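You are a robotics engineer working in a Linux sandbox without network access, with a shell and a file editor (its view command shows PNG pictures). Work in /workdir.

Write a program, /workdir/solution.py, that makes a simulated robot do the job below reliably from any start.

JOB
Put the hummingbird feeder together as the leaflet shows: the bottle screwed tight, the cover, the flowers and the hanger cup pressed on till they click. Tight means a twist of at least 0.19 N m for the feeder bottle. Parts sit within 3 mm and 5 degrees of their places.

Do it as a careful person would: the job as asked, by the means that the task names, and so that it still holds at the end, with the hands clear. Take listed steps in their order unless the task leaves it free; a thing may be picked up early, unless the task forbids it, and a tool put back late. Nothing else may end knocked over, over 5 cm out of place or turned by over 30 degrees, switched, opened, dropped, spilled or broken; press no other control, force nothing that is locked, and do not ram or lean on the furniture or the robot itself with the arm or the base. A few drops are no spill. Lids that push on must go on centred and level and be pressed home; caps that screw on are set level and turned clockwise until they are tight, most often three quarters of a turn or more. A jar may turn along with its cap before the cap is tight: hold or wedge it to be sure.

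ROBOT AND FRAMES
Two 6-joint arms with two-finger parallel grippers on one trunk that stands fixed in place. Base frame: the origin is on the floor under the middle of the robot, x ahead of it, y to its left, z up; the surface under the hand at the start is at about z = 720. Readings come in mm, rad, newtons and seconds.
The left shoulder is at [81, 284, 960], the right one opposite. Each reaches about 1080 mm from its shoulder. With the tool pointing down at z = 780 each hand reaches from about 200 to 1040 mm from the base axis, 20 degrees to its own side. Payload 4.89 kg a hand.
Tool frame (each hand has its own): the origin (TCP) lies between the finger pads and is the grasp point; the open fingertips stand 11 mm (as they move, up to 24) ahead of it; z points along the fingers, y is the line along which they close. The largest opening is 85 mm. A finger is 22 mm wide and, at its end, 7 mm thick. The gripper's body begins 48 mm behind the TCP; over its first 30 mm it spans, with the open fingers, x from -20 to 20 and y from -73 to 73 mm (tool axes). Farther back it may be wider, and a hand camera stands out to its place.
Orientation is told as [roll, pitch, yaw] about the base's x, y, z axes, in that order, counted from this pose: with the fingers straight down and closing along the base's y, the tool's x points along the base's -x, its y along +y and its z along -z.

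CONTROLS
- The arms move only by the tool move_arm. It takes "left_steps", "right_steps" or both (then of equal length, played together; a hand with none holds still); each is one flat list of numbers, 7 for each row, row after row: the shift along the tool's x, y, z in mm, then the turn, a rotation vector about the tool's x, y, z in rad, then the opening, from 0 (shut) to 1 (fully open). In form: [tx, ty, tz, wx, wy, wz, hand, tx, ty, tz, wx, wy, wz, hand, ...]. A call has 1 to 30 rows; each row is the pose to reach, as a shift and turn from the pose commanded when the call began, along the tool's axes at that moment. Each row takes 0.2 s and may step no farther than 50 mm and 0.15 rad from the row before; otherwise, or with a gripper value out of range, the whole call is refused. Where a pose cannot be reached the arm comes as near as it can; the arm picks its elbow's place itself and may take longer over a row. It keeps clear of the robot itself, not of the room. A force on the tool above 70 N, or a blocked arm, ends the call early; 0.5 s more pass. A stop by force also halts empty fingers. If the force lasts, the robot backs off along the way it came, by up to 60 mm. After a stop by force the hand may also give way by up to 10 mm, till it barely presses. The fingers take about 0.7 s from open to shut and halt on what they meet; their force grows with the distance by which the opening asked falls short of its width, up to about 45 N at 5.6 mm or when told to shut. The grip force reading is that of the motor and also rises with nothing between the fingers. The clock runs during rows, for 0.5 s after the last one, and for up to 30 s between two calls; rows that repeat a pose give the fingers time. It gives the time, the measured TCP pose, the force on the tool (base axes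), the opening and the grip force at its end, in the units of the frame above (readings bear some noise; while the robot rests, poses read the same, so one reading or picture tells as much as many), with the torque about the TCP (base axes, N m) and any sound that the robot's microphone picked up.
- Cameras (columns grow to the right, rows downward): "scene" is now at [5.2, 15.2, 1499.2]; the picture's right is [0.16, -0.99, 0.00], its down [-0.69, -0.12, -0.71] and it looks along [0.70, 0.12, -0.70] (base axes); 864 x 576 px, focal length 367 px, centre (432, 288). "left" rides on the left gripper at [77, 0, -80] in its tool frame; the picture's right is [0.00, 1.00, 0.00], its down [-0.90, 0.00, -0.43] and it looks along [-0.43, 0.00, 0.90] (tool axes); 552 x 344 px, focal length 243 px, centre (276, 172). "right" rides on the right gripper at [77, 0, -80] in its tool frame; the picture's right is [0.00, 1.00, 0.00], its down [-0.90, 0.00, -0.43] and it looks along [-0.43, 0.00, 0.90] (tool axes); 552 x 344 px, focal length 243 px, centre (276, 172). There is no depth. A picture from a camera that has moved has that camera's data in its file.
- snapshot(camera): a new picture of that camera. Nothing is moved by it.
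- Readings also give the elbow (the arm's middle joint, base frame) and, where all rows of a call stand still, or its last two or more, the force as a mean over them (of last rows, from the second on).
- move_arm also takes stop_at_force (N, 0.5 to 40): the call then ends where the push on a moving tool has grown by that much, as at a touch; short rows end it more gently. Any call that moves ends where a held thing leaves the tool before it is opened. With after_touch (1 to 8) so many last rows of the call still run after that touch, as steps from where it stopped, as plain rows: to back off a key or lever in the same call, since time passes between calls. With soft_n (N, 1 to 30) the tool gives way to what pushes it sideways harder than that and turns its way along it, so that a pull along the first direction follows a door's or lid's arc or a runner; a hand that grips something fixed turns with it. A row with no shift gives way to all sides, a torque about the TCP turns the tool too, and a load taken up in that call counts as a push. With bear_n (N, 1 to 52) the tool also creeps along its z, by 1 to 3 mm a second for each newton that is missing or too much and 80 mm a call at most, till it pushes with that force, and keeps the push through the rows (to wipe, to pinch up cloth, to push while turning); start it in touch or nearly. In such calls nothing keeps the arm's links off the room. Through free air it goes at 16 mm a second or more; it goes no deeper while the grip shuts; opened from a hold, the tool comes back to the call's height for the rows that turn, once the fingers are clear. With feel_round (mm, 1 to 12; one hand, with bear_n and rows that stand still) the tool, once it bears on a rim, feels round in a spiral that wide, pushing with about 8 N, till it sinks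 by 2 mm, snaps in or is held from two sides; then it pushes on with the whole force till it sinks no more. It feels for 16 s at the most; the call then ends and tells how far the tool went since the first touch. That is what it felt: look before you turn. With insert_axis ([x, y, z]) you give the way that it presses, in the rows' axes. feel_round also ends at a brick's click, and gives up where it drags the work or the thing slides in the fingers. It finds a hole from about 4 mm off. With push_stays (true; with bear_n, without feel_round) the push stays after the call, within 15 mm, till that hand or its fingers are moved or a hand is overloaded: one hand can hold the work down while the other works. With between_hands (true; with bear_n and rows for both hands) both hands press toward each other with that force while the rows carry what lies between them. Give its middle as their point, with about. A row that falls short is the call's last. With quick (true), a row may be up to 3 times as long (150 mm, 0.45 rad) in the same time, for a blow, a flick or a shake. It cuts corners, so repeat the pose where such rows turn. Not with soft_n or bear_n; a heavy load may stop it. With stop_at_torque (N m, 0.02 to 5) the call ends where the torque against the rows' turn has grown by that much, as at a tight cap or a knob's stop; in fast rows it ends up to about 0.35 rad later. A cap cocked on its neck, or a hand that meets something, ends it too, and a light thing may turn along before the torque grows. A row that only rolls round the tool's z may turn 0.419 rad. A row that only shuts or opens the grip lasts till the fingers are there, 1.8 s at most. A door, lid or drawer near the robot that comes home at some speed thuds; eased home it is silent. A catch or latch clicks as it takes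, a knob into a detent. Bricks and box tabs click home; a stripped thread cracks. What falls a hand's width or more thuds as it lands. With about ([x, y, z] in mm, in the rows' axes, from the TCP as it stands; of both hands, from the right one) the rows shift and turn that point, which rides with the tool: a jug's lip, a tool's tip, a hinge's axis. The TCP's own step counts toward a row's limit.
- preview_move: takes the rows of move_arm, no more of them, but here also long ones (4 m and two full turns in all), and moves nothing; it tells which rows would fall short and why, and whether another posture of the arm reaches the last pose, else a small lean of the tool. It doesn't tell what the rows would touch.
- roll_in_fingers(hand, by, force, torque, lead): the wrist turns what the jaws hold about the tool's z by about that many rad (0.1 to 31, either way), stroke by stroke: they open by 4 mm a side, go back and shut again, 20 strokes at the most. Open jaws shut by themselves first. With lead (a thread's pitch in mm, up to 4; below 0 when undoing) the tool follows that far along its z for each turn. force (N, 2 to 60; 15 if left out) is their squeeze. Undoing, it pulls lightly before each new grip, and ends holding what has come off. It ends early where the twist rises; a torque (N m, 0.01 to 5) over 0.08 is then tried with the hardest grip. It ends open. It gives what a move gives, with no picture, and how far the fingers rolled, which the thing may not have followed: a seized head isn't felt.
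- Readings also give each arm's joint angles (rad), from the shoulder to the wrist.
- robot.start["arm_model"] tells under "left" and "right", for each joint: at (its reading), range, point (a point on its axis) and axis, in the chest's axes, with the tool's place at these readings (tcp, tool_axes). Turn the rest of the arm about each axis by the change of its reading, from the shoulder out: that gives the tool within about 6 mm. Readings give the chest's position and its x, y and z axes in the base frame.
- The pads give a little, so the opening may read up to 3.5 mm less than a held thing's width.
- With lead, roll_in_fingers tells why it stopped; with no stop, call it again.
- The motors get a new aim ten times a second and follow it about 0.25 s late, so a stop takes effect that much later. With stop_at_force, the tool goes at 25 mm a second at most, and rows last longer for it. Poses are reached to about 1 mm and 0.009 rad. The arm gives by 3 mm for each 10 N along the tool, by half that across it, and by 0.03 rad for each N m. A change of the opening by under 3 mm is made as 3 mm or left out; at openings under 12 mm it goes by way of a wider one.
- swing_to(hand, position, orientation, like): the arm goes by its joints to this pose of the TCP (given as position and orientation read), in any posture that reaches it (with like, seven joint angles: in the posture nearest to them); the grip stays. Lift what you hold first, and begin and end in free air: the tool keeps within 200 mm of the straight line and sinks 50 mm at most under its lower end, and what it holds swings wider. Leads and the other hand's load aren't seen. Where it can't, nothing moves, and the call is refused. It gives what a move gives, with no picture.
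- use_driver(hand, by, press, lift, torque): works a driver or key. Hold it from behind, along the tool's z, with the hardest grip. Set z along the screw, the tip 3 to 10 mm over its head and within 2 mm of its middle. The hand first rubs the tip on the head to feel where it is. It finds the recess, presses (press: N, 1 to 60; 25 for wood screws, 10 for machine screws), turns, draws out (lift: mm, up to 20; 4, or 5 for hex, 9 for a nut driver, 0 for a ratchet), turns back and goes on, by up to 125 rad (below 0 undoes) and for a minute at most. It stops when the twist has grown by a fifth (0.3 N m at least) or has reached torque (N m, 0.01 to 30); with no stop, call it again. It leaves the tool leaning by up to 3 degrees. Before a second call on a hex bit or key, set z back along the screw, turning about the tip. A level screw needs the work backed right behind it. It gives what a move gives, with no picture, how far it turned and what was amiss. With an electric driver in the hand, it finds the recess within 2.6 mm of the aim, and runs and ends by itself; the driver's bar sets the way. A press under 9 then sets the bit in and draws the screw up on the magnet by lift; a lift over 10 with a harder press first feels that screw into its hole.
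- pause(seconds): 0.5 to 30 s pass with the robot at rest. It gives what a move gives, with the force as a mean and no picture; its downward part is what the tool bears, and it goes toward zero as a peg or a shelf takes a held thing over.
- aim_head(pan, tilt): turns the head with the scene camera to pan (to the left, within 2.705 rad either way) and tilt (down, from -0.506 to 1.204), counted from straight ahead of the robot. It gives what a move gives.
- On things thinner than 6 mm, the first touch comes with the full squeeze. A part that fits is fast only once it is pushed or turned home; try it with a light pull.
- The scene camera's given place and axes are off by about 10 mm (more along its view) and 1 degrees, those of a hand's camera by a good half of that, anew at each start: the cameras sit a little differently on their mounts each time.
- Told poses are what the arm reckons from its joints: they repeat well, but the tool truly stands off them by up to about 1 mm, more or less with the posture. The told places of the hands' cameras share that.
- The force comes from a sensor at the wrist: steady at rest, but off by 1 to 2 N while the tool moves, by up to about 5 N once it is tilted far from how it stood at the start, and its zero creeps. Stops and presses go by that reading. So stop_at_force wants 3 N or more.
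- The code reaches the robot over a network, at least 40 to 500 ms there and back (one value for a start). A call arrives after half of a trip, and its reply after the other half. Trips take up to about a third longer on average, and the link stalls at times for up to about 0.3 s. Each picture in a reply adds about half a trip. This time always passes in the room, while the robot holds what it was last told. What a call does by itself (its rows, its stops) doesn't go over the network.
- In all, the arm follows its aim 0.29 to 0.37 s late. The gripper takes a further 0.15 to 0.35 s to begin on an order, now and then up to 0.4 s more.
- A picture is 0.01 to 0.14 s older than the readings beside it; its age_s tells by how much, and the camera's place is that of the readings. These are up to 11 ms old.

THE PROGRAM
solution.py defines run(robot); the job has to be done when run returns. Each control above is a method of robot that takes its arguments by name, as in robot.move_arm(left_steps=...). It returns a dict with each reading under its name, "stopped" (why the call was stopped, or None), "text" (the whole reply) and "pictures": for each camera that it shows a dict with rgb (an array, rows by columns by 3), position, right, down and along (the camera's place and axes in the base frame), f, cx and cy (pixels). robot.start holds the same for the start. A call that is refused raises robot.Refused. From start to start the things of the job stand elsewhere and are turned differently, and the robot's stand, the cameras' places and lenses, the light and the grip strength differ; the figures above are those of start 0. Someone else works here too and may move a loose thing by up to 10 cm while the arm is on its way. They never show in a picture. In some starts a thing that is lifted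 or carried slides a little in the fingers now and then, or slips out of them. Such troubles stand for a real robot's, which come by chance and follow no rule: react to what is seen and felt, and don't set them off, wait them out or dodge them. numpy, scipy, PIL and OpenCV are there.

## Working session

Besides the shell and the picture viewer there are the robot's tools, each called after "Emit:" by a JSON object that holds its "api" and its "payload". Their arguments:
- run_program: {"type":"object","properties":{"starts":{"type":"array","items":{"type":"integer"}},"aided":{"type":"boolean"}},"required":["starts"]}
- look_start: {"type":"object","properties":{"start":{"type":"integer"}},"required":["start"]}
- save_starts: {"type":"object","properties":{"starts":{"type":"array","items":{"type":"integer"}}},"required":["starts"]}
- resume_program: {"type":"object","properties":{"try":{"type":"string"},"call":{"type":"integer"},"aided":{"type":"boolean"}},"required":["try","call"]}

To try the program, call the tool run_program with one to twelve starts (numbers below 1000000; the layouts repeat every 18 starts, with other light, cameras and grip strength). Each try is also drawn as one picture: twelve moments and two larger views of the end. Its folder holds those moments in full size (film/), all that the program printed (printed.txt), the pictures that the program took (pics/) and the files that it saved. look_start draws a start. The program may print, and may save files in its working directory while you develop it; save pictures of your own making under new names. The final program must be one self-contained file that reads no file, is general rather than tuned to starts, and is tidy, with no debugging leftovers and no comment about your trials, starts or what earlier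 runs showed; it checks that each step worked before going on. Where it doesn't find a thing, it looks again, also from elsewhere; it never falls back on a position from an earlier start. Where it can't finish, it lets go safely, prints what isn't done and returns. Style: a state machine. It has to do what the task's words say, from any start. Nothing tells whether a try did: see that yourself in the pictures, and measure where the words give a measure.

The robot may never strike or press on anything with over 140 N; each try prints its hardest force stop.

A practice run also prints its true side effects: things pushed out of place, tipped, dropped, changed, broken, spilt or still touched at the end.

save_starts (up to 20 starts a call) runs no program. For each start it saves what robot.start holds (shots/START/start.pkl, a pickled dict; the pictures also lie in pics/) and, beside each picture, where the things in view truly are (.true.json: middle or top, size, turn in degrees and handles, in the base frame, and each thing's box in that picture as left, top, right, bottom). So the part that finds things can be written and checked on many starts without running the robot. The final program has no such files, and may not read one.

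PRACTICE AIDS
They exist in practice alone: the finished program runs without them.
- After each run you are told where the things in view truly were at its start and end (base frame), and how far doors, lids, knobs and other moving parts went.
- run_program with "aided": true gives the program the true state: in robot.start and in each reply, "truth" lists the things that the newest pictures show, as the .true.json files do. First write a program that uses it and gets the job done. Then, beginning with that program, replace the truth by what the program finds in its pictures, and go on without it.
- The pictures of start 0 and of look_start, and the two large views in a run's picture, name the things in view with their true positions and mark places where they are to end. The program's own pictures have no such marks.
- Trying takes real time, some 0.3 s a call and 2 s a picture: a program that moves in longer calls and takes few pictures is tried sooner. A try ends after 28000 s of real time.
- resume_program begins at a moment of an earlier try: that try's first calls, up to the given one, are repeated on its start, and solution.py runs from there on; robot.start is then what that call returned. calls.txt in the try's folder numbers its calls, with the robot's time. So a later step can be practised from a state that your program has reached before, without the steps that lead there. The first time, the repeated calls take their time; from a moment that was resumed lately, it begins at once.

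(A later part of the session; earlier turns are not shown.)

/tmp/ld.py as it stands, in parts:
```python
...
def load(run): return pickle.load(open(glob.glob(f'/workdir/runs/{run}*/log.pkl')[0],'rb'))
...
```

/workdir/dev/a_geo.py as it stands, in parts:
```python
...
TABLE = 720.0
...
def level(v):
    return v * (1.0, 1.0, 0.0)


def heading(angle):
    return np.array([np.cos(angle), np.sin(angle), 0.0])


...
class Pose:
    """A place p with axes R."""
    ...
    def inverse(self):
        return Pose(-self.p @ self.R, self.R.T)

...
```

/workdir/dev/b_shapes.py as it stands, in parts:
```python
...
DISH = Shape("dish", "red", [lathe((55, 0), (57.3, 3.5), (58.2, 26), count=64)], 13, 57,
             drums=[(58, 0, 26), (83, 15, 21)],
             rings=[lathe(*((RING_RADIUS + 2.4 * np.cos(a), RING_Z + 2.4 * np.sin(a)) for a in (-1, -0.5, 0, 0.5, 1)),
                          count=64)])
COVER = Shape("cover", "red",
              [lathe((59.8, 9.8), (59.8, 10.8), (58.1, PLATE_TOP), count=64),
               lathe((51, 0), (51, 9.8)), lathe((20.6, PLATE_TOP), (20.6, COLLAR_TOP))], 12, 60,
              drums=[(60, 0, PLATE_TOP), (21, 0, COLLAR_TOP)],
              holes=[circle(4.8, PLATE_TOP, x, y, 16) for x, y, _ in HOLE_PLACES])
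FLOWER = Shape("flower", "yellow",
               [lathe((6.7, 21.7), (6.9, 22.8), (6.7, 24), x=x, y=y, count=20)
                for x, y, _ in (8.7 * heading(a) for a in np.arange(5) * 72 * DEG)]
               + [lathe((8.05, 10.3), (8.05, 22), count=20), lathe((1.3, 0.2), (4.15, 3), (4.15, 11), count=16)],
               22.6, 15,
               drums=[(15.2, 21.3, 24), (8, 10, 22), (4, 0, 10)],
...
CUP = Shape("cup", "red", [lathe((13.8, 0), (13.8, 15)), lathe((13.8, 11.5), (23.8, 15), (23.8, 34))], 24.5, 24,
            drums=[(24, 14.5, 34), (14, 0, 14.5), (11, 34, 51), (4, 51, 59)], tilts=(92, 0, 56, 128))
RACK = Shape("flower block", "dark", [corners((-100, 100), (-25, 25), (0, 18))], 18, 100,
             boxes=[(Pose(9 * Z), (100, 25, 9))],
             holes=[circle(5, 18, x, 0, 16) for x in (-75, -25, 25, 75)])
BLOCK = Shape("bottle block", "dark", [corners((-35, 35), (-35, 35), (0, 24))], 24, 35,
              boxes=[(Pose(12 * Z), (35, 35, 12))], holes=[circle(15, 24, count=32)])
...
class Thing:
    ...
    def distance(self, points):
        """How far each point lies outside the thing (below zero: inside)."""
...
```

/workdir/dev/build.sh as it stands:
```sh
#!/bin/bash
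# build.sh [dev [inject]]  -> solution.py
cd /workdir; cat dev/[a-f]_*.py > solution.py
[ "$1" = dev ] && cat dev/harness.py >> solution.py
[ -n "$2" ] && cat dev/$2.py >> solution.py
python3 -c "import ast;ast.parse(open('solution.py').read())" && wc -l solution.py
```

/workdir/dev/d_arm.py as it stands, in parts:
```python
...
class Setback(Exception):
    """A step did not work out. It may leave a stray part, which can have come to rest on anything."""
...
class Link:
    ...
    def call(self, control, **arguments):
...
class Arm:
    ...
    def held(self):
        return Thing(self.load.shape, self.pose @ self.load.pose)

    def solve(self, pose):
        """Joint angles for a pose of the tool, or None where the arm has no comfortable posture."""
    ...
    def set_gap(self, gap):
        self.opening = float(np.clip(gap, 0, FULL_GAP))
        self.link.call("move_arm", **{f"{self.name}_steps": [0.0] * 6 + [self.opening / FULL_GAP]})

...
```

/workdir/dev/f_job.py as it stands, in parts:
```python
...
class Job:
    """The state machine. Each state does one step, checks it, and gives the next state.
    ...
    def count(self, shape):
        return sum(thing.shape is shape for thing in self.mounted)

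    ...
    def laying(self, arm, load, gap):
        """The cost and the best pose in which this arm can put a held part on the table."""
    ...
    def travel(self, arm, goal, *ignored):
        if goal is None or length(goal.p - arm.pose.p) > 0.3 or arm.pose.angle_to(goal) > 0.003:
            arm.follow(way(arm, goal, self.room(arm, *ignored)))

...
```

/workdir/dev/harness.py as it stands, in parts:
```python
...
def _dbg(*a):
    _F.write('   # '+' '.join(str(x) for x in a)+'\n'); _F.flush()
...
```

```bash
cd /workdir && mkdir -p versions/v12 && cp dev/[a-f]_*.py versions/v12/ && cat dev/d_arm.py
```

```text
# ---------------------------------------------------------------------------------------- arms

UPPER_ARM, FOREARM, SIDE_OFFSET, WRIST_LINK, TOOL_LENGTH = 425.0, 392.0, 134.0, 100.0, 242.0
JOINT_LOW = np.array([-2.0, -1.0, 0.3, -0.2, 0.45, -2.95])
JOINT_HIGH = np.array([2.0, 1.9, 2.6, 4.0, 2.7, 2.95])
FULL_GAP, SHUT_GAP = 85.0, 0.8


class Setback(Exception):
    """A step did not work out. It may leave a stray part, which can have come to rest on anything."""

    def __init__(self, text, stray=None):
        super().__init__(text)
        self.stray = stray


class Link:
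    """The robot, with its newest readings, and how often a catch was heard to click in or to pop out."""

    def __init__(self, robot):
        self.robot, self.readings = robot, dict(robot.start)
        self.clicks = self.pops = 0

    def call(self, control, **arguments):
        try:
            reply = getattr(self.robot, control)(**arguments)
        except self.robot.Refused as refusal:
            raise Setback(f"{control} was refused: {refusal}") from refusal
        self.readings.update(reply)
        sounds = " ".join(row for row in reply["text"].splitlines() if "heard" in row)
        self.clicks += sounds.count("snap") + sounds.count("click")
        self.pops += sounds.count("pop")
        return reply


def camera_pose(picture):
    axes = np.stack([picture["right"], picture["down"], picture["along"]], axis=1)
    return Pose(picture["position"], Rotation.from_matrix(axes).as_matrix())


@lru_cache
def hand_balls(gap):
    """Balls (x, y, z, radius, in the tool's axes) that fill fingers, gripper and camera."""
    tip, half = fingertip(gap), gap / 2
    balls = []
    for side in (-1, 1):
        balls += [(x, side * y, z, 0) for x in (-11, -4, 4, 11) for y in (half, half + 7.5)
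                  for z in (tip, tip - 9, tip - 18, tip - 28)]
        balls += [(0, side * (half + 8), tip - 26, 8), (0, side * (half + 10), tip - 46, 14)]
        balls += [(0, side * y, -66, 22) for y in (14, 22 + 0.19 * gap, 28 + 0.29 * gap)]
        balls += [(76, side * 16, -88, 22)]
    balls += [(0, 0, -100, 44), (45, 0, -100, 22), (0, 0, -140, 46), (0, 0, -190, 52)]
    return np.array(balls, float)


def load_balls(thing):
    """Points on a held thing, in the same form."""
    rings = [circle(r, z, count=max(8, int(r / 2.5))) for r, z0, z1 in thing.shape.drums
             for z in np.linspace(z0, z1, 2 + int((z1 - z0) / 30))]
    points = thing.pose.outer(np.vstack(rings))
    return np.column_stack([points, np.zeros(len(points))])


class Arm:
    """One arm: its readings, its kinematics, its moves and its camera."""

    def __init__(self, link, name):
        self.link, self.name = link, name
        self.side = 1 if name == "left" else -1
        self.base = np.array([60.0, 420.0 * self.side, 960.0])
        self.parking = Pose((450, 600 * self.side, 1080), turn(0.3 * self.side * Z) @ DOWN)
        self.opening = min(self.gap, FULL_GAP)
        self.mount = self.pose.inverse() @ camera_pose(link.readings["pictures"][name])
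        self.calibrated, self.wood = False, None
        self.load = None        # the held thing, in the tool's axes
        self.idle_push = 0.0    # what the force sensor last read upward in free air

    def reading(self, name):
        return np.array(self.link.readings[f"{self.name}_{name}"], float)

    @property
    def pose(self):
        return Pose(self.reading("position"),
                    Rotation.from_euler("xyz", self.reading("orientation")).as_matrix() @ DOWN)

    @property
    def gap(self):
        return float(self.reading("finger_gap"))

    @property
    def joints(self):
        return np.delete(self.reading("joint angles"), 2)

    @property
    def held(self):
        return Thing(self.load.shape, self.pose @ self.load.pose)

    def solve(self, pose):
        """Joint angles for a pose of the tool, or None where the arm has no comfortable posture."""
        wrist = pose.p - TOOL_LENGTH * pose.z - self.base
        out = np.hypot(wrist[0], wrist[1])
        if out < 280:
            return None
        pan = bearing(wrist) + self.side * np.arcsin(SIDE_OFFSET / out)
        rest = turn(-pan * Z) @ pose.R @ DOWN
        pitch = np.arctan2(rest[0, 2], rest[2, 2])
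        r = np.sqrt(out ** 2 - SIDE_OFFSET ** 2) - WRIST_LINK * np.cos(pitch)
        z = wrist[2] + WRIST_LINK * np.sin(pitch)
        cosine = (r * r + z * z - UPPER_ARM ** 2 - FOREARM ** 2) / (2 * UPPER_ARM * FOREARM)
        elbow = np.arccos(np.clip(cosine, -1, 1))
        lift = np.arctan2(r, z) - np.arctan2(FOREARM * np.sin(elbow), UPPER_ARM + FOREARM * cosine)
        joints = np.array([-self.side * pan, lift, elbow, lift + elbow - pitch,
                           np.pi / 2 - self.side * np.arcsin(np.clip(rest[1, 2], -1, 1)),
                           self.side * np.arctan2(rest[1, 0], rest[1, 1])])
        return joints if np.all((joints > JOINT_LOW) & (joints < JOINT_HIGH)) else None

    def chain(self, joints):
        """The tool's pose at these joint angles, and balls that fill forearm and wrist."""
        pan, pitch = turn(-self.side * joints[0] * Z), joints[1] + joints[2] - joints[3]
        R = (pan @ turn(pitch * Y) @ turn(self.side * (joints[4] - np.pi / 2) * X)
             @ turn(self.side * joints[5] * Z) @ DOWN)
        elbow = UPPER_ARM * turn(joints[1] * Y)[:, 2]
        end = elbow + FOREARM * turn((joints[1] + joints[2]) * Y)[:, 2]
        offset = end - self.side * SIDE_OFFSET * Y
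        wrist = offset + WRIST_LINK * turn(pitch * Y)[:, 0]
        centres = self.base + np.array([*np.linspace(elbow, end, 6), (end + offset) / 2, offset, wrist]) @ pan.T
        return Pose(centres[-1] + TOOL_LENGTH * R[:, 2], R), np.column_stack([centres, np.full(9, 66.0)])

    def balls(self, joints, gap, load=None):
        """Balls that fill the arm, its hand and what it holds."""
        pose, arm = self.chain(joints)
        hand = np.vstack([hand_balls(gap)] + ([load_balls(load)] if load else []))
        return np.vstack([np.column_stack([pose.outer(hand[:, :3]), hand[:, 3]]), arm])

    def strain(self, joints):
        """How awkward a posture is."""
        return (8 * max(0.0, 0.7 - joints[2]) + 0.4 * joints[5] ** 2 + 2 * (joints[4] - np.pi / 2) ** 2
                + 2 * max(0.0, 1.4 - joints[3]) + 4 * max(0.0, joints[2] - 2.2))

    def play(self, poses, **options):
        """One call through these poses. Gives why it was stopped, if it was."""
        back = self.pose.inverse()
        steps = [float(number) for step in (back @ pose for pose in poses)
                 for number in (*step.p, *turn_vector(step.R), self.opening / FULL_GAP)]
        stopped = self.link.call("move_arm", **{f"{self.name}_steps": steps}, **options)["stopped"]
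        slipped = "left the tool" in (stopped or "")
        if slipped:
            self.link.call("pause", seconds=0.8)
        if self.load and self.gap < SHUT_GAP:
            thing, self.load = self.held, None
            raise Setback(f"the {thing.shape.name} has slipped out of the fingers", thing)
        if slipped:
            reached = np.argmin([length(pose.p - self.pose.p) + 300 * pose.angle_to(self.pose) for pose in poses])
            return self.play(poses[reached:], **options)
        return stopped

    def follow(self, path):
        """Goes along a path through free air, at half the pace with a load."""
        if self.load:
            path = [pose for a, b in zip([self.pose] + path, path) for pose in line(a, b, 22.5)]
        for first in range(0, len(path), 28):
            piece = path[first:first + 28]
            stopped = self.play(piece + piece[-1:] * 2)
            if length(self.reading("contact_force")) > 13:
                raise Setback(f"the {self.name} hand has run into something")
            if not stopped and 4 < length(self.pose.p - piece[-1].p) < 30:
                stopped = self.play(piece[-1:] * 2)
            if stopped or length(self.pose.p - piece[-1].p) > 12 or self.pose.angle_to(piece[-1]) > 0.06:
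                raise Setback(f"the {self.name} arm fell short ({stopped})")
        self.idle_push = np.clip(self.reading("contact_force")[2], -5, 5)

    def move(self, goal):
        self.follow(line(self.pose, goal))

    def feel(self, goal, force, step=5.0):
        """Goes straight toward the goal. Tells whether it was stopped by a touch."""
        path = line(self.pose, goal, step)
        for first in range(0, len(path), 29):
            piece = path[first:first + 29]
            if self.play(piece + piece[-1:], stop_at_force=force):
                return True
        return False

    def press(self, force, toward=-Z, rows=10, **options):
        """Pushes straight down, or up, with this force."""
        pose, push = self.pose, float(np.clip(force - toward[2] * self.idle_push, 1, 52))
        return self.play([pose] * rows, bear_n=push, insert_axis=[float(c) for c in toward @ pose.R], **options)

    def set_gap(self, gap):
        self.opening = float(np.clip(gap, 0, FULL_GAP))
        self.link.call("move_arm", **{f"{self.name}_steps": [0.0] * 6 + [self.opening / FULL_GAP]})

    def view(self, picture, tool, gap):
        """A picture of this hand's camera, blind where the fingers are."""
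        view = View(picture, tool @ self.mount, self.wood)
        self.wood = view.wood
        return view.without([tool.outer(solid) for solid in finger_solids(gap)], 3)

    def photograph(self):
        return self.link.call("snapshot", camera=self.name)["pictures"][self.name], self.pose, self.gap

    def look(self):
        return self.view(*self.photograph())


def line(start, goal, step=40.0):
    count = int(max(length(goal.p - start.p) / step, start.angle_to(goal) / 0.13)) + 1
    return [start.toward(goal, (k + 1) / count) for k in range(count)]
```

```bash
cd /workdir && cat dev/e_plan.py; cat dev/b_shapes.py
```

```text
# ------------------------------------------------------------------------------------ planning

CARRY_FLOOR = TABLE + 64        # nothing that lies on the table stands this high
WORK_PLACE = np.array([660.0, 60.0, TABLE])
OUT_OF_REACH = -999.0
FRONT_MARGIN = 640.0            # nearer to the robot than this, what slips out may roll off the table
BACK_WALL, SIDE_LIMITS = 1230.0, (-760.0, 800.0)
# For lying parts: the slant between tool and axis in degrees, and grips as (z on the axis, width, bites).
LYING_GRIPS = {BOTTLE: (45, [(z, 55, (19, 11)) for z in (112, 128, 90, 65)] + [(13, 27, (9, 4))]),
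               CUP: (46, [(24.5, 48, (15, 9))]),
               FLOWER: (27, [(22.6, 30, (6,))])}


class Room:
    """What an arm has to keep clear of."""

    def __init__(self, things, balls):
        self.things, self.balls = things, balls

    def clearance(self, balls):
        """How far these balls keep from the table, the things and the other arm."""
        centres, radii = balls[:, :3], balls[:, 3]
        low, high = (centres - radii[:, None]).min(axis=0), (centres + radii[:, None]).max(axis=0)
        if high[0] > BACK_WALL or low[1] < SIDE_LIMITS[0] or high[1] > SIDE_LIMITS[1]:
            return OUT_OF_REACH
        gaps = [40.0, 3 * (low[2] - TABLE)]
        for thing in self.things:
            near = length(centres - thing.middle) - radii < 40 + 1.5 * max(thing.shape.radius, 1.6 * thing.shape.middle)
            if near.any():
                margin = 6 if thing.shape is LEAFLET else 0
                gaps.append((thing.distance(centres[near]) - radii[near]).min() - margin)
        apart = length(centres[:, None] - self.balls[None, :, :3]) - radii[:, None] - self.balls[None, :, 3]
        return min(*gaps, apart.min(initial=99.0) - 10)

    def along(self, arm, poses, gap, load=None):
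        """The least clearance at these poses; far below zero if one is out of reach."""
        postures = [arm.solve(pose) for pose in poses]
        if any(joints is None for joints in postures):
            return OUT_OF_REACH
        return min(self.clearance(arm.balls(joints, gap, load)) for joints in postures)


def raised(arm, pose, z):
    """The pose lifted to this height, and drawn in as far as the arm's reach asks."""
    pose = pose.shifted(max(0.0, z - pose.p[2]) * Z)
    inward = unit(level(arm.base - pose.p))
    return next((near for near in (pose.shifted(d * inward) for d in range(0, 200, 10))
                 if arm.solve(near) is not None), pose)


def swing(arm, start, goal, straight):
    """From one pose to another, the tool turning as it does when the joints move evenly."""
    ends = [arm.joints if arm.solve(start) is None else arm.solve(start), arm.solve(goal)]
    if ends[1] is None:
        return None
    count = int(max(length(goal.p - start.p) / 40, np.abs(ends[1] - ends[0])[3:].max() / 0.13)) + 1
    while True:
        shares = np.arange(1, count + 1) / count
        path = [arm.chain(ends[0] + share * (ends[1] - ends[0]))[0] for share in shares]
        if straight:
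            path = [Pose(start.p + share * (goal.p - start.p), pose.R) for share, pose in zip(shares, path)]
        if all(length(b.p - a.p) < 45 and a.angle_to(b) < 0.135 for a, b in zip([start] + path, path)):
            return path
        count += 1 + count // 8


def route(arm, start, goal, room):
    """The lowest path that stays clear: up, across and down. None if there is none."""
    gap = max(arm.gap, arm.opening)
    at_ends = [room.along(arm, [pose], gap, arm.load) for pose in (start, goal)]
    far = length(level(goal.p - start.p)) > 25 or start.angle_to(goal) > 0.3
    least = 18 if far else np.clip(min(at_ends) - 3, -5, 18)
    for rise, straight in product((0, 20, 45, 75, 110, 160, 220, 300), (True, False)):
        height = (min if rise == 0 else max)(start.p[2], goal.p[2]) + max(rise - 20, 0)
        up, down = raised(arm, start, height), raised(arm, goal, height)
        across = swing(arm, up, down, straight)
        if across is None or room.along(arm, across, gap, arm.load) < least:
            continue
        lowest = min((balls[:, 2] - balls[:, 3]).min()
                     for balls in (arm.balls(arm.solve(pose), gap, arm.load) for pose in across))
        legs = [line(start, up, 20), line(down, goal, 20)]
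        if (lowest > CARRY_FLOOR or not far) and all(
                room.along(arm, leg, gap, arm.load) > min(10, end - 3) for leg, end in zip(legs, at_ends)):
            return line(start, up) + [up] + across + [down] + line(down, goal)
    return None


def way(arm, goal, room):
    """A route from where the arm is, with a detour to one side if need be."""
    start = arm.pose
    if goal is None or arm.solve(goal) is None:
        raise Setback(f"the {arm.name} arm can't get there")
    path = route(arm, start, goal, room)
    for end, aside in product((start, goal), (130 * arm.side * Y, -130 * X, -130 * arm.side * Y)):
        via = end.shifted(aside + 30 * Z)
        if path is None and room.along(arm, [via], max(arm.gap, arm.opening), arm.load) > 20:
            legs = route(arm, start, via, room), route(arm, via, goal, room)
            path = legs[0] + legs[1] if all(legs) else None
    if path is None:
        raise Setback(f"no clear way for the {arm.name} arm")
    return path


def viewpoint(arm, target, distance, room, roll=0.0, side=0.0, leans=(0, 10, 20, 30, 40, 50)):
    """A pose from which the hand camera sees the target above the fingers, or None."""
    outward = bearing(target - arm.base) + side
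    for lean, aside in product(leans, (0, 30, -30, 60, -60)):
        R = turn((outward + aside * DEG) * Z) @ turn(-lean * DEG * Y) @ turn(roll * Z) @ DOWN
        pose = Pose(target - R @ arm.mount.outer(distance * unit(np.array([0, -0.17, 1.0]))), R)
        if room.along(arm, [pose], max(arm.gap, arm.opening), arm.load) > 25:
            return pose
    return None


@dataclass
class Grasp:
    """The tool's pose on a part, with the finger gaps on it and on the way to it."""
    pose: Pose
    width: float
    opening: float
    cost: float
    direct: bool        # the part can be fitted from this grasp, without laying it down anew

    @property
    def standoff(self):
        away = Z - self.pose.z
        return self.pose.shifted(away * 78 / away[2])

    def spans(self, gap):
        """Whether fingers that have shut to this gap hold what they were meant to."""
        return gap > SHUT_GAP and abs(gap - self.width) < min(8, 0.6 * self.width + 1)


def pinch(point, closing, approach, lean, width, bite):
    """The tool's pose with its fingertips so far past the point, leaning about the closing line."""
    z = turn(lean * DEG * closing) @ approach
    return Pose(point - (fingertip(width) - bite) * z, axes_from(z, np.cross(closing, z)))


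def standing_grasps(thing):
    """Grasps from above, all round the thing and at several leans."""
    shape, foot = thing.shape, thing.pose.p
    for k in range(24):
        closing = (thing.pose.R if shape is DISH else np.eye(3)) @ heading(k * 15 * DEG)
        for lean in (0, 10, -10, 20, -20, 30, -30, 40, -40, 50, -50):
            sine, cosine, cost = abs(np.sin(lean * DEG)), np.cos(lean * DEG), abs(lean) / 3
            if shape is DISH and k % 4 == 2 and abs(lean) <= 40:
                for side in (-1, 1):
                    point = foot + side * 56 * closing + 22 * thing.pose.z
                    yield Grasp(pinch(point, closing, -thing.pose.z, lean, 3.6, 8.5), 3.6, 19, cost, True)
            elif shape is COVER and abs(lean) <= 40:
                point = foot + (PLATE_TOP + 2 + 10 * cosine + 11 * sine) * thing.pose.z
                yield Grasp(pinch(point, closing, -Z, lean, 41, 10), 41, 62, cost, True)
            elif shape is CUP:
                yield Grasp(pinch(thing.middle, closing, -Z, lean, 48, 12), 48, 68, cost, True)
            elif shape is BOTTLE and abs(lean) == 40:
                pose = pinch(foot + 112 * thing.pose.z, closing, -Z, lean, 55, 19)
                yield Grasp(pose, 55, 72, 0, pose.x[2] < 0)
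            elif shape is FLOWER and thing.pose.z[2] > 0:
                pose = pinch(thing.middle, closing, -Z, lean, 30, min(8.5, (10.3 - 9 * sine) / cosine))
                edge_on = 30 * max(0.0, -0.2 - pose.x[2])       # from the low side, the camera can't tell its distance
                yield Grasp(pose.shifted(2 * np.sign(pose.x[2].round(3)) * pose.x), 30, 46, cost + edge_on,
                            abs(lean) < 50)


def lying_grasps(thing):
    """Grasps across the axis. The first grip is direct where the tool slants from the top, its camera below."""
    shape, axis = thing.shape, thing.pose.z
    slant, grips = LYING_GRIPS[shape]
    across, best_lean = unit(np.cross(Z, axis)), thing.tilt / DEG - slant
    leans = [lean for lean in (best_lean + 7, best_lean, best_lean - 7, 15, 0, -20, -35) if abs(lean) < 60]
    for (place, width, bites), roll, lean, side in product(grips, range(-50, 51, 10), leans, (1, -1)):
        rolled = turn(roll * DEG * axis)
        for bite in bites:
            pose = pinch(thing.pose.p + place * axis, side * rolled @ across, -rolled @ Z, side * lean, width, bite)
            direct = abs(lean - best_lean) < 8 and place == grips[0][0] and pose.x @ axis < 0
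            cost = abs(lean - best_lean) / 2 if direct else abs(lean) / 8 + abs(place - shape.middle) / 10
            yield Grasp(pose, width, width + 16, cost + abs(roll) / 3 + (bites[0] - bite) / 2, direct)
    if shape is FLOWER:
        for roll, side in product(range(-40, 41, 20), (1, -1)):
            outward = turn(roll * DEG * axis) @ np.cross(axis, across)
            pose = pinch(thing.middle + 9.5 * outward, side * axis, -outward, 0, 2.7, 0)
            yield Grasp(pose, 2.7, 14, 10 + abs(roll) / 5, False)


def shank_grasps(thing):
    """Grasps of a head-down flower by its body or its stem, with the corners of the pads."""
    axis = thing.pose.z
    for roll, slant, side in product(np.arange(24) * 15 * DEG, np.array([40, 55, 70, 85]) * DEG, (1, -1)):
        radial = thing.pose.R @ heading(roll)
        approach, closing = np.cos(slant) * axis + np.sin(slant) * radial, side * np.cross(axis, radial)
        for place, width, bite in ((14.5, 16, 4), (4.5, 8, 3)) if approach[2] < -0.5 else ():
            point = thing.pose.p + place * axis - (10.5 - bite) * np.cross(approach, side * closing)
            cost = angle_between(approach, -Z) / DEG / 4 + 16 - width
            yield Grasp(pinch(point, closing, approach, 0, width, bite), width, width + 13, cost, False)


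def grasps_of(thing):
    lying = thing.shape in LYING_GRIPS and 0.3 < thing.tilt < 2.8
    yield from lying_grasps(thing) if lying else standing_grasps(thing)
    if thing.shape is FLOWER and thing.tilt > 1.5:
        yield from shank_grasps(thing)


def best_grasp(arm, thing, room, follow_up, turning=0.0):
    """The cheapest grasp that the arm can make, or None. follow_up(grasp) is the cost of what comes after."""
    candidates = []
    for grasp in grasps_of(thing):
        joints = arm.solve(grasp.pose)
        if joints is not None:
            grasp.cost += arm.strain(joints) + 25 * (not grasp.direct) + turning * arm.pose.angle_to(grasp.pose)
            candidates.append(grasp)
    best, tries, least = None, 0, 1.0 if thing.propped else 2.5
    for grasp in sorted(candidates, key=lambda grasp: grasp.cost):
        limit = best.cost if best else np.inf
        if grasp.cost > limit - 2 or (best and tries > (12 if best.direct else 30)):
            break
        clear = room.along(arm, [grasp.pose], grasp.opening)
        if clear > least:
            clear = min(clear, room.along(arm, [grasp.pose], grasp.width),
                        room.along(arm, [grasp.pose.toward(grasp.standoff, k) for k in (0.2, 0.5, 1)], grasp.opening))
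        if clear > least and grasp.cost + 60 / clear < limit:
            tries += 1
            grasp.cost += 60 / clear + follow_up(grasp)
            if grasp.cost < limit:
                best = grasp
    return best


def upright_poses(pose, foot, yaws):
    """A thing stood upright on this point by the shortest turn, then turned about its axis."""
    R = turn_onto(pose.z, Z) @ pose.R
    return [Pose(foot, turn((yaw - bearing(R[:, 0])) * Z) @ R) for yaw in yaws]


def lying_poses(arm, load, place):
    """Poses in which a held thing can be left at this place, handy for the next grasp."""
    shape, axis = load.shape, load.pose.z
    tilts = {BOTTLE: (90,), CUP: (90,), FLOWER: (62, 90)}.get(shape, (0,))
    if shape is FLOWER and axis[2] < -0.93:
        tilts = (0,)
    poses = []
    for tilt, aside, drop in product(np.array(tilts) * DEG, np.arange(-75, 76, 25) * DEG, (0, 3, 6)):
        up = np.cos(tilt) * axis + np.sin(tilt) * unit(axis * axis[2] - Z)
        R = turn_onto(up, Z) @ load.pose.R
        R = turn((bearing(arm.base - place) + aside - bearing(R[:, 2] if tilt else R[:, 0])) * Z) @ R
        poses.append(on_table(shape, place, R).shifted(drop * Z))
    return poses


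def best_placing(arm, load, poses, room, gap, extra_cost=lambda tool: 0.0):
    """The cost and the best of these poses of a held thing; an endless cost if none will do."""
    best, options = (np.inf, None), []
    for pose in poses:
        tool = pose @ load.pose.inverse()
        joints = arm.solve(tool)
        if joints is not None and tool.z[2] < -0.5 and arm.solve(tool.shifted(45 * Z)) is not None:
            options.append((arm.strain(joints) + extra_cost(tool) + pose.p[2] - poses[0].p[2], joints, pose))
    for cost, joints, pose in sorted(options, key=lambda option: option[0]):
        if cost < best[0] - 0.2:
            clear = room.clearance(arm.balls(joints, gap))
            if clear > 0.7 and cost + 12 / clear < best[0]:
                best = cost + 12 / clear, pose
    return best


def place_worth(places, things, near, radius):
    """How good places are for something of this radius: roomy, near, in reach, off the edge. -inf if taken."""
    distances = [thing.distance(places + 15 * Z) for thing in things] + [np.full(len(places), 999.0)]
    room = np.min(distances, axis=0) - radius
    worth = np.minimum(room, 35) - 0.15 * length(places - near) - 0.5 * np.maximum(places[:, 0] - 740, 0)
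    worth -= 0.25 * np.maximum(FRONT_MARGIN - places[:, 0], 0)
    return np.where(room > 8, worth, -np.inf)


def free_places(things, near, radius):
    """A few places on the table round which this radius is free, well apart and the best first."""
    places = corners(np.arange(540, 821, 20), np.arange(-260, 461, 20), [TABLE])
    worth = place_worth(places, things, near, radius)
    chosen = []
    while len(chosen) < 3 and worth.max() > -np.inf:
        chosen.append(places[np.argmax(worth)])
        worth[length(places - chosen[-1]) < 70] = -np.inf
    return chosen


def is_good_place(place, things):
    """Whether the dish stands about as well where it is as it would anywhere else."""
    best = free_places(things, WORK_PLACE, 90)[:1]
    worth = place_worth(np.array([place] + best), things, WORK_PLACE, 90)
    return worth[0] >= worth[-1] - 10
# -------------------------------------------------------------------------------------- shapes

def circle(radius, z, x=0.0, y=0.0, count=48):
    a = np.arange(count) * 2 * np.pi / count
    return np.stack([x + radius * np.cos(a), y + radius * np.sin(a), np.full(count, z)], axis=1)


def lathe(*profile, **where):
    """Convex solid of revolution through (radius, z) pairs."""
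    return np.vstack([circle(r, z, **where) for r, z in profile])


def corners(xs, ys, zs):
    return np.array(list(product(xs, ys, zs)), float)


@dataclass(eq=False)
class Shape:
    """A kind of thing, in its own axes: z is its axis, and z = 0 its foot."""
    name: str
    tint: str                                   # which colour map shows it
    solids: list                                # convex point sets that give its outline
    middle: float                               # z of the point that it is located by
    radius: float                               # half its width
    drums: list = field(default_factory=list)   # (radius, z0, z1): the room it takes
    boxes: list = field(default_factory=list)   # (pose, half sizes): the room it takes
    tilts: tuple = (0,)                         # degrees: the tilts at which it rests on the table,
    yaws: tuple = tuple(range(0, 360, 15))      # where its axis may point when it lies,
    spins: tuple = (0,)                         # and the turns about its axis that look different
    holes: list = field(default_factory=list)   # rims of dark holes
    rings: list = field(default_factory=list)   # thin parts whose outer edge shows from near by
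    flowers: list = field(default_factory=list)     # poses of flowers that sit on it
    count: int = 1


HOLE_PLACES = [41.0 * heading(a) for a in np.arange(4) * 90 * DEG]
PLATE_TOP, COLLAR_TOP, BOTTLE_TOP = 12.6, 33.0, 160.0
COVER_SEAT, FLOWER_SEAT, BOTTLE_START, BOTTLE_SEAT, CUP_SEAT = 19.3, 22.0, 43.0, 31.0, 181.0
RING_RADIUS, RING_Z = 79.8, 18.5

DISH = Shape("dish", "red", [lathe((55, 0), (57.3, 3.5), (58.2, 26), count=64)], 13, 57,
             drums=[(58, 0, 26), (83, 15, 21)],
             rings=[lathe(*((RING_RADIUS + 2.4 * np.cos(a), RING_Z + 2.4 * np.sin(a)) for a in (-1, -0.5, 0, 0.5, 1)),
                          count=64)])
COVER = Shape("cover", "red",
              [lathe((59.8, 9.8), (59.8, 10.8), (58.1, PLATE_TOP), count=64),
               lathe((51, 0), (51, 9.8)), lathe((20.6, PLATE_TOP), (20.6, COLLAR_TOP))], 12, 60,
              drums=[(60, 0, PLATE_TOP), (21, 0, COLLAR_TOP)],
              holes=[circle(4.8, PLATE_TOP, x, y, 16) for x, y, _ in HOLE_PLACES])
FLOWER = Shape("flower", "yellow",
               [lathe((6.7, 21.7), (6.9, 22.8), (6.7, 24), x=x, y=y, count=20)
                for x, y, _ in (8.7 * heading(a) for a in np.arange(5) * 72 * DEG)]
               + [lathe((8.05, 10.3), (8.05, 22), count=20), lathe((1.3, 0.2), (4.15, 3), (4.15, 11), count=16)],
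               22.6, 15,
               drums=[(15.2, 21.3, 24), (8, 10, 22), (4, 0, 10)],
               tilts=(0, 62.5, 180), spins=(0, 18, 36, 54), count=4)
BOTTLE = Shape("bottle", "clear",
               [lathe((13.6, 0.3), (13.6, 27)), lathe((13.6, 26), (27.9, 46.7), (27.9, 135.5), (20, 147.8)),
                lathe((9, 146), (9, BOTTLE_TOP), count=24)], 80, 28,
               drums=[(28, 38, 148), (20, 25, 38), (13.5, 0, 25), (9, 148, BOTTLE_TOP)],
               tilts=(90,))
CUP = Shape("cup", "red", [lathe((13.8, 0), (13.8, 15)), lathe((13.8, 11.5), (23.8, 15), (23.8, 34))], 24.5, 24,
            drums=[(24, 14.5, 34), (14, 0, 14.5), (11, 34, 51), (4, 51, 59)], tilts=(92, 0, 56, 128))
RACK = Shape("flower block", "dark", [corners((-100, 100), (-25, 25), (0, 18))], 18, 100,
             boxes=[(Pose(9 * Z), (100, 25, 9))],
             holes=[circle(5, 18, x, 0, 16) for x in (-75, -25, 25, 75)])
BLOCK = Shape("bottle block", "dark", [corners((-35, 35), (-35, 35), (0, 24))], 24, 35,
              boxes=[(Pose(12 * Z), (35, 35, 12))], holes=[circle(15, 24, count=32)])
LEAFLET = Shape("leaflet", "white", [corners([0], np.linspace(-210, 210, 8), np.linspace(0, 306, 8))], 153, 120,
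                boxes=[(Pose((90, 0, 123)), (90, 210, 183))], tilts=(30,),
                yaws=tuple(np.arange(-45, 46, 7.5)))
OPEN_PADS = Shape("open pads", "black",
                  [np.vstack([corners((-11, 11), ys, [-27])]
                             + [corners(np.array([-1, 1]) * (5.2 + 5.8 * np.cos(a)), ys, [5.4 + 5.8 * np.sin(a)])
                                for a in np.arange(4) * 30 * DEG]) for ys in ((-49.4, -42.9), (42.9, 49.4))], 0, 50)
LOOSE = (COVER, CUP, BOTTLE, FLOWER, RACK, BLOCK)


@dataclass(eq=False)
class Thing:
    """A shape at a pose."""
    shape: Shape
    pose: Pose
    score: float = 0.0
    propped: bool = False       # it rests on something other than the bare table

    @property
    def middle(self):
        return self.pose.p + self.shape.middle * self.pose.z

    @property
    def tilt(self):
        return angle_between(self.pose.z, Z)

    def distance(self, points):
        """How far each point lies outside the thing (below zero: inside)."""
        own = self.pose.inner(points)
        radial = np.hypot(own[:, 0], own[:, 1])
        excess = [np.stack([radial - r, np.abs(own[:, 2] - (z0 + z1) / 2) - (z1 - z0) / 2], axis=1)
                  for r, z0, z1 in self.shape.drums]
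        excess += [np.abs(pose.inner(own)) - half for pose, half in self.shape.boxes]
        return np.min([length(np.maximum(e, 0)) + np.minimum(e.max(axis=1), 0) for e in excess], axis=0)


def feeder_shape(mounted):
    """The dish with the cover and the flowers that are on it."""
    if not mounted:
        return DISH
    flowers = [thing.pose for thing in mounted if thing.shape is FLOWER]
    return replace(DISH, solids=DISH.solids + [solid + COVER_SEAT * Z for solid in COVER.solids[::2]],
                   holes=[rim + COVER_SEAT * Z for rim, place in zip(COVER.holes, HOLE_PLACES)
                          if all(length(level(flower.p) - place) > 10 for flower in flowers)], flowers=flowers)


def on_table(shape, place, R):
    """The pose of a thing with these axes that touches the table, its middle over this place."""
    lowest = min([(solid @ R[2]).min() for solid in shape.solids]
                 + [z * R[2, 2] - r * np.hypot(*R[2, :2]) for r, *ends in shape.drums for z in ends])
    return Pose(level(place - shape.middle * R[:, 2]) + (TABLE - lowest) * Z, R)


def resting(shape, place, tilt=0.0, yaw=0.0, spin=0.0):
    """The same, with the axes given in degrees."""
    return on_table(shape, place, turn(yaw * DEG * Z) @ turn(tilt * DEG * Y) @ turn(spin * DEG * Z))


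def fingertip(gap):
    """How far the fingertips stand ahead of the TCP."""
    return 24.1 - 13.6 * (max(gap - 8.0, 0.0) / 77) ** 2.15


def finger_solids(gap):
    """Pads and links of both fingers, in the tool's axes."""
    tip, half = fingertip(gap), gap / 2
    solids = []
    for side in (-1, 1):
        pad = corners((-11, 11), (half, half + 7), (tip - 38, tip))
        back = np.vstack([corners((-8, 8), (half + 7, half + 9), (tip - 6,)),
                          corners((-14, 14), (half + 1, half + 20), (tip - 44,))])
        link = np.vstack([corners((-20, 20), (half - 1, half + 28), (tip - 42,)),
                          corners((-20, 20), (8, 30 + gap / 2), (-62,))])
        solids += [solid * (1, side, 1) for solid in (pad, back, link)]
    return solids
```

```bash
cd /workdir && cat > dev/dishdrop.py <<'EOF'

# ==== dev fault injection: the dish is let go once on its way; stops after the first flower
_DD={}
_lay=Job.lay_down
def lay_down(self):
    arm=self.arm
    if arm.load.shape is DISH and not _DD:
        _DD['done']=1
        rng=np.random.default_rng(int(abs(self.link.robot.start['left_position'][0]*10+self.link.robot.start['pictures']['scene']['f']*1000)))
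        pose=self.laying(arm,arm.load,self.grasp.opening)[1]
        for tries in range(200):
            things=[t for t in self.things if t.shape in (RACK,RACK,BLOCK,COVER,CUP)]+[t for t in self.things if t.shape is RACK]
            t=things[rng.integers(len(things))]
            p=t.middle+rng.uniform(40,170)*heading(rng.uniform(0,7)); p[2]=TABLE+8
            d=t.distance(p[None])[0]
            if not 30<d<62 or p[0]<560: continue
            goal=Pose(level(p)+(TABLE+68)*Z,arm.held.pose.R)@arm.load.pose.inverse()
            if arm.solve(goal) is None: continue
            try: self.travel(arm,goal,self.part)
            except Setback as e:
                if e.stray: raise
                continue
            _dbg('INJECT dish near',t.shape.name,round(d),p.round())
            print('INJECT dish near',t.shape.name,round(d),p.round())
            thing=arm.held; arm.load=None
            arm.set_gap(arm.gap+16); self.link.call('pause',seconds=1.0)
            raise Setback('INJECTED drop of the dish',thing)
    return _lay(self)
Job.lay_down=lay_down
_release=Job.release
def release(self):
    r=_release(self); return self.finish if self.count(FLOWER) else r
Job.release=release
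EOF
dev/build.sh dev dishdrop
```

```text
2277 solution.py
```

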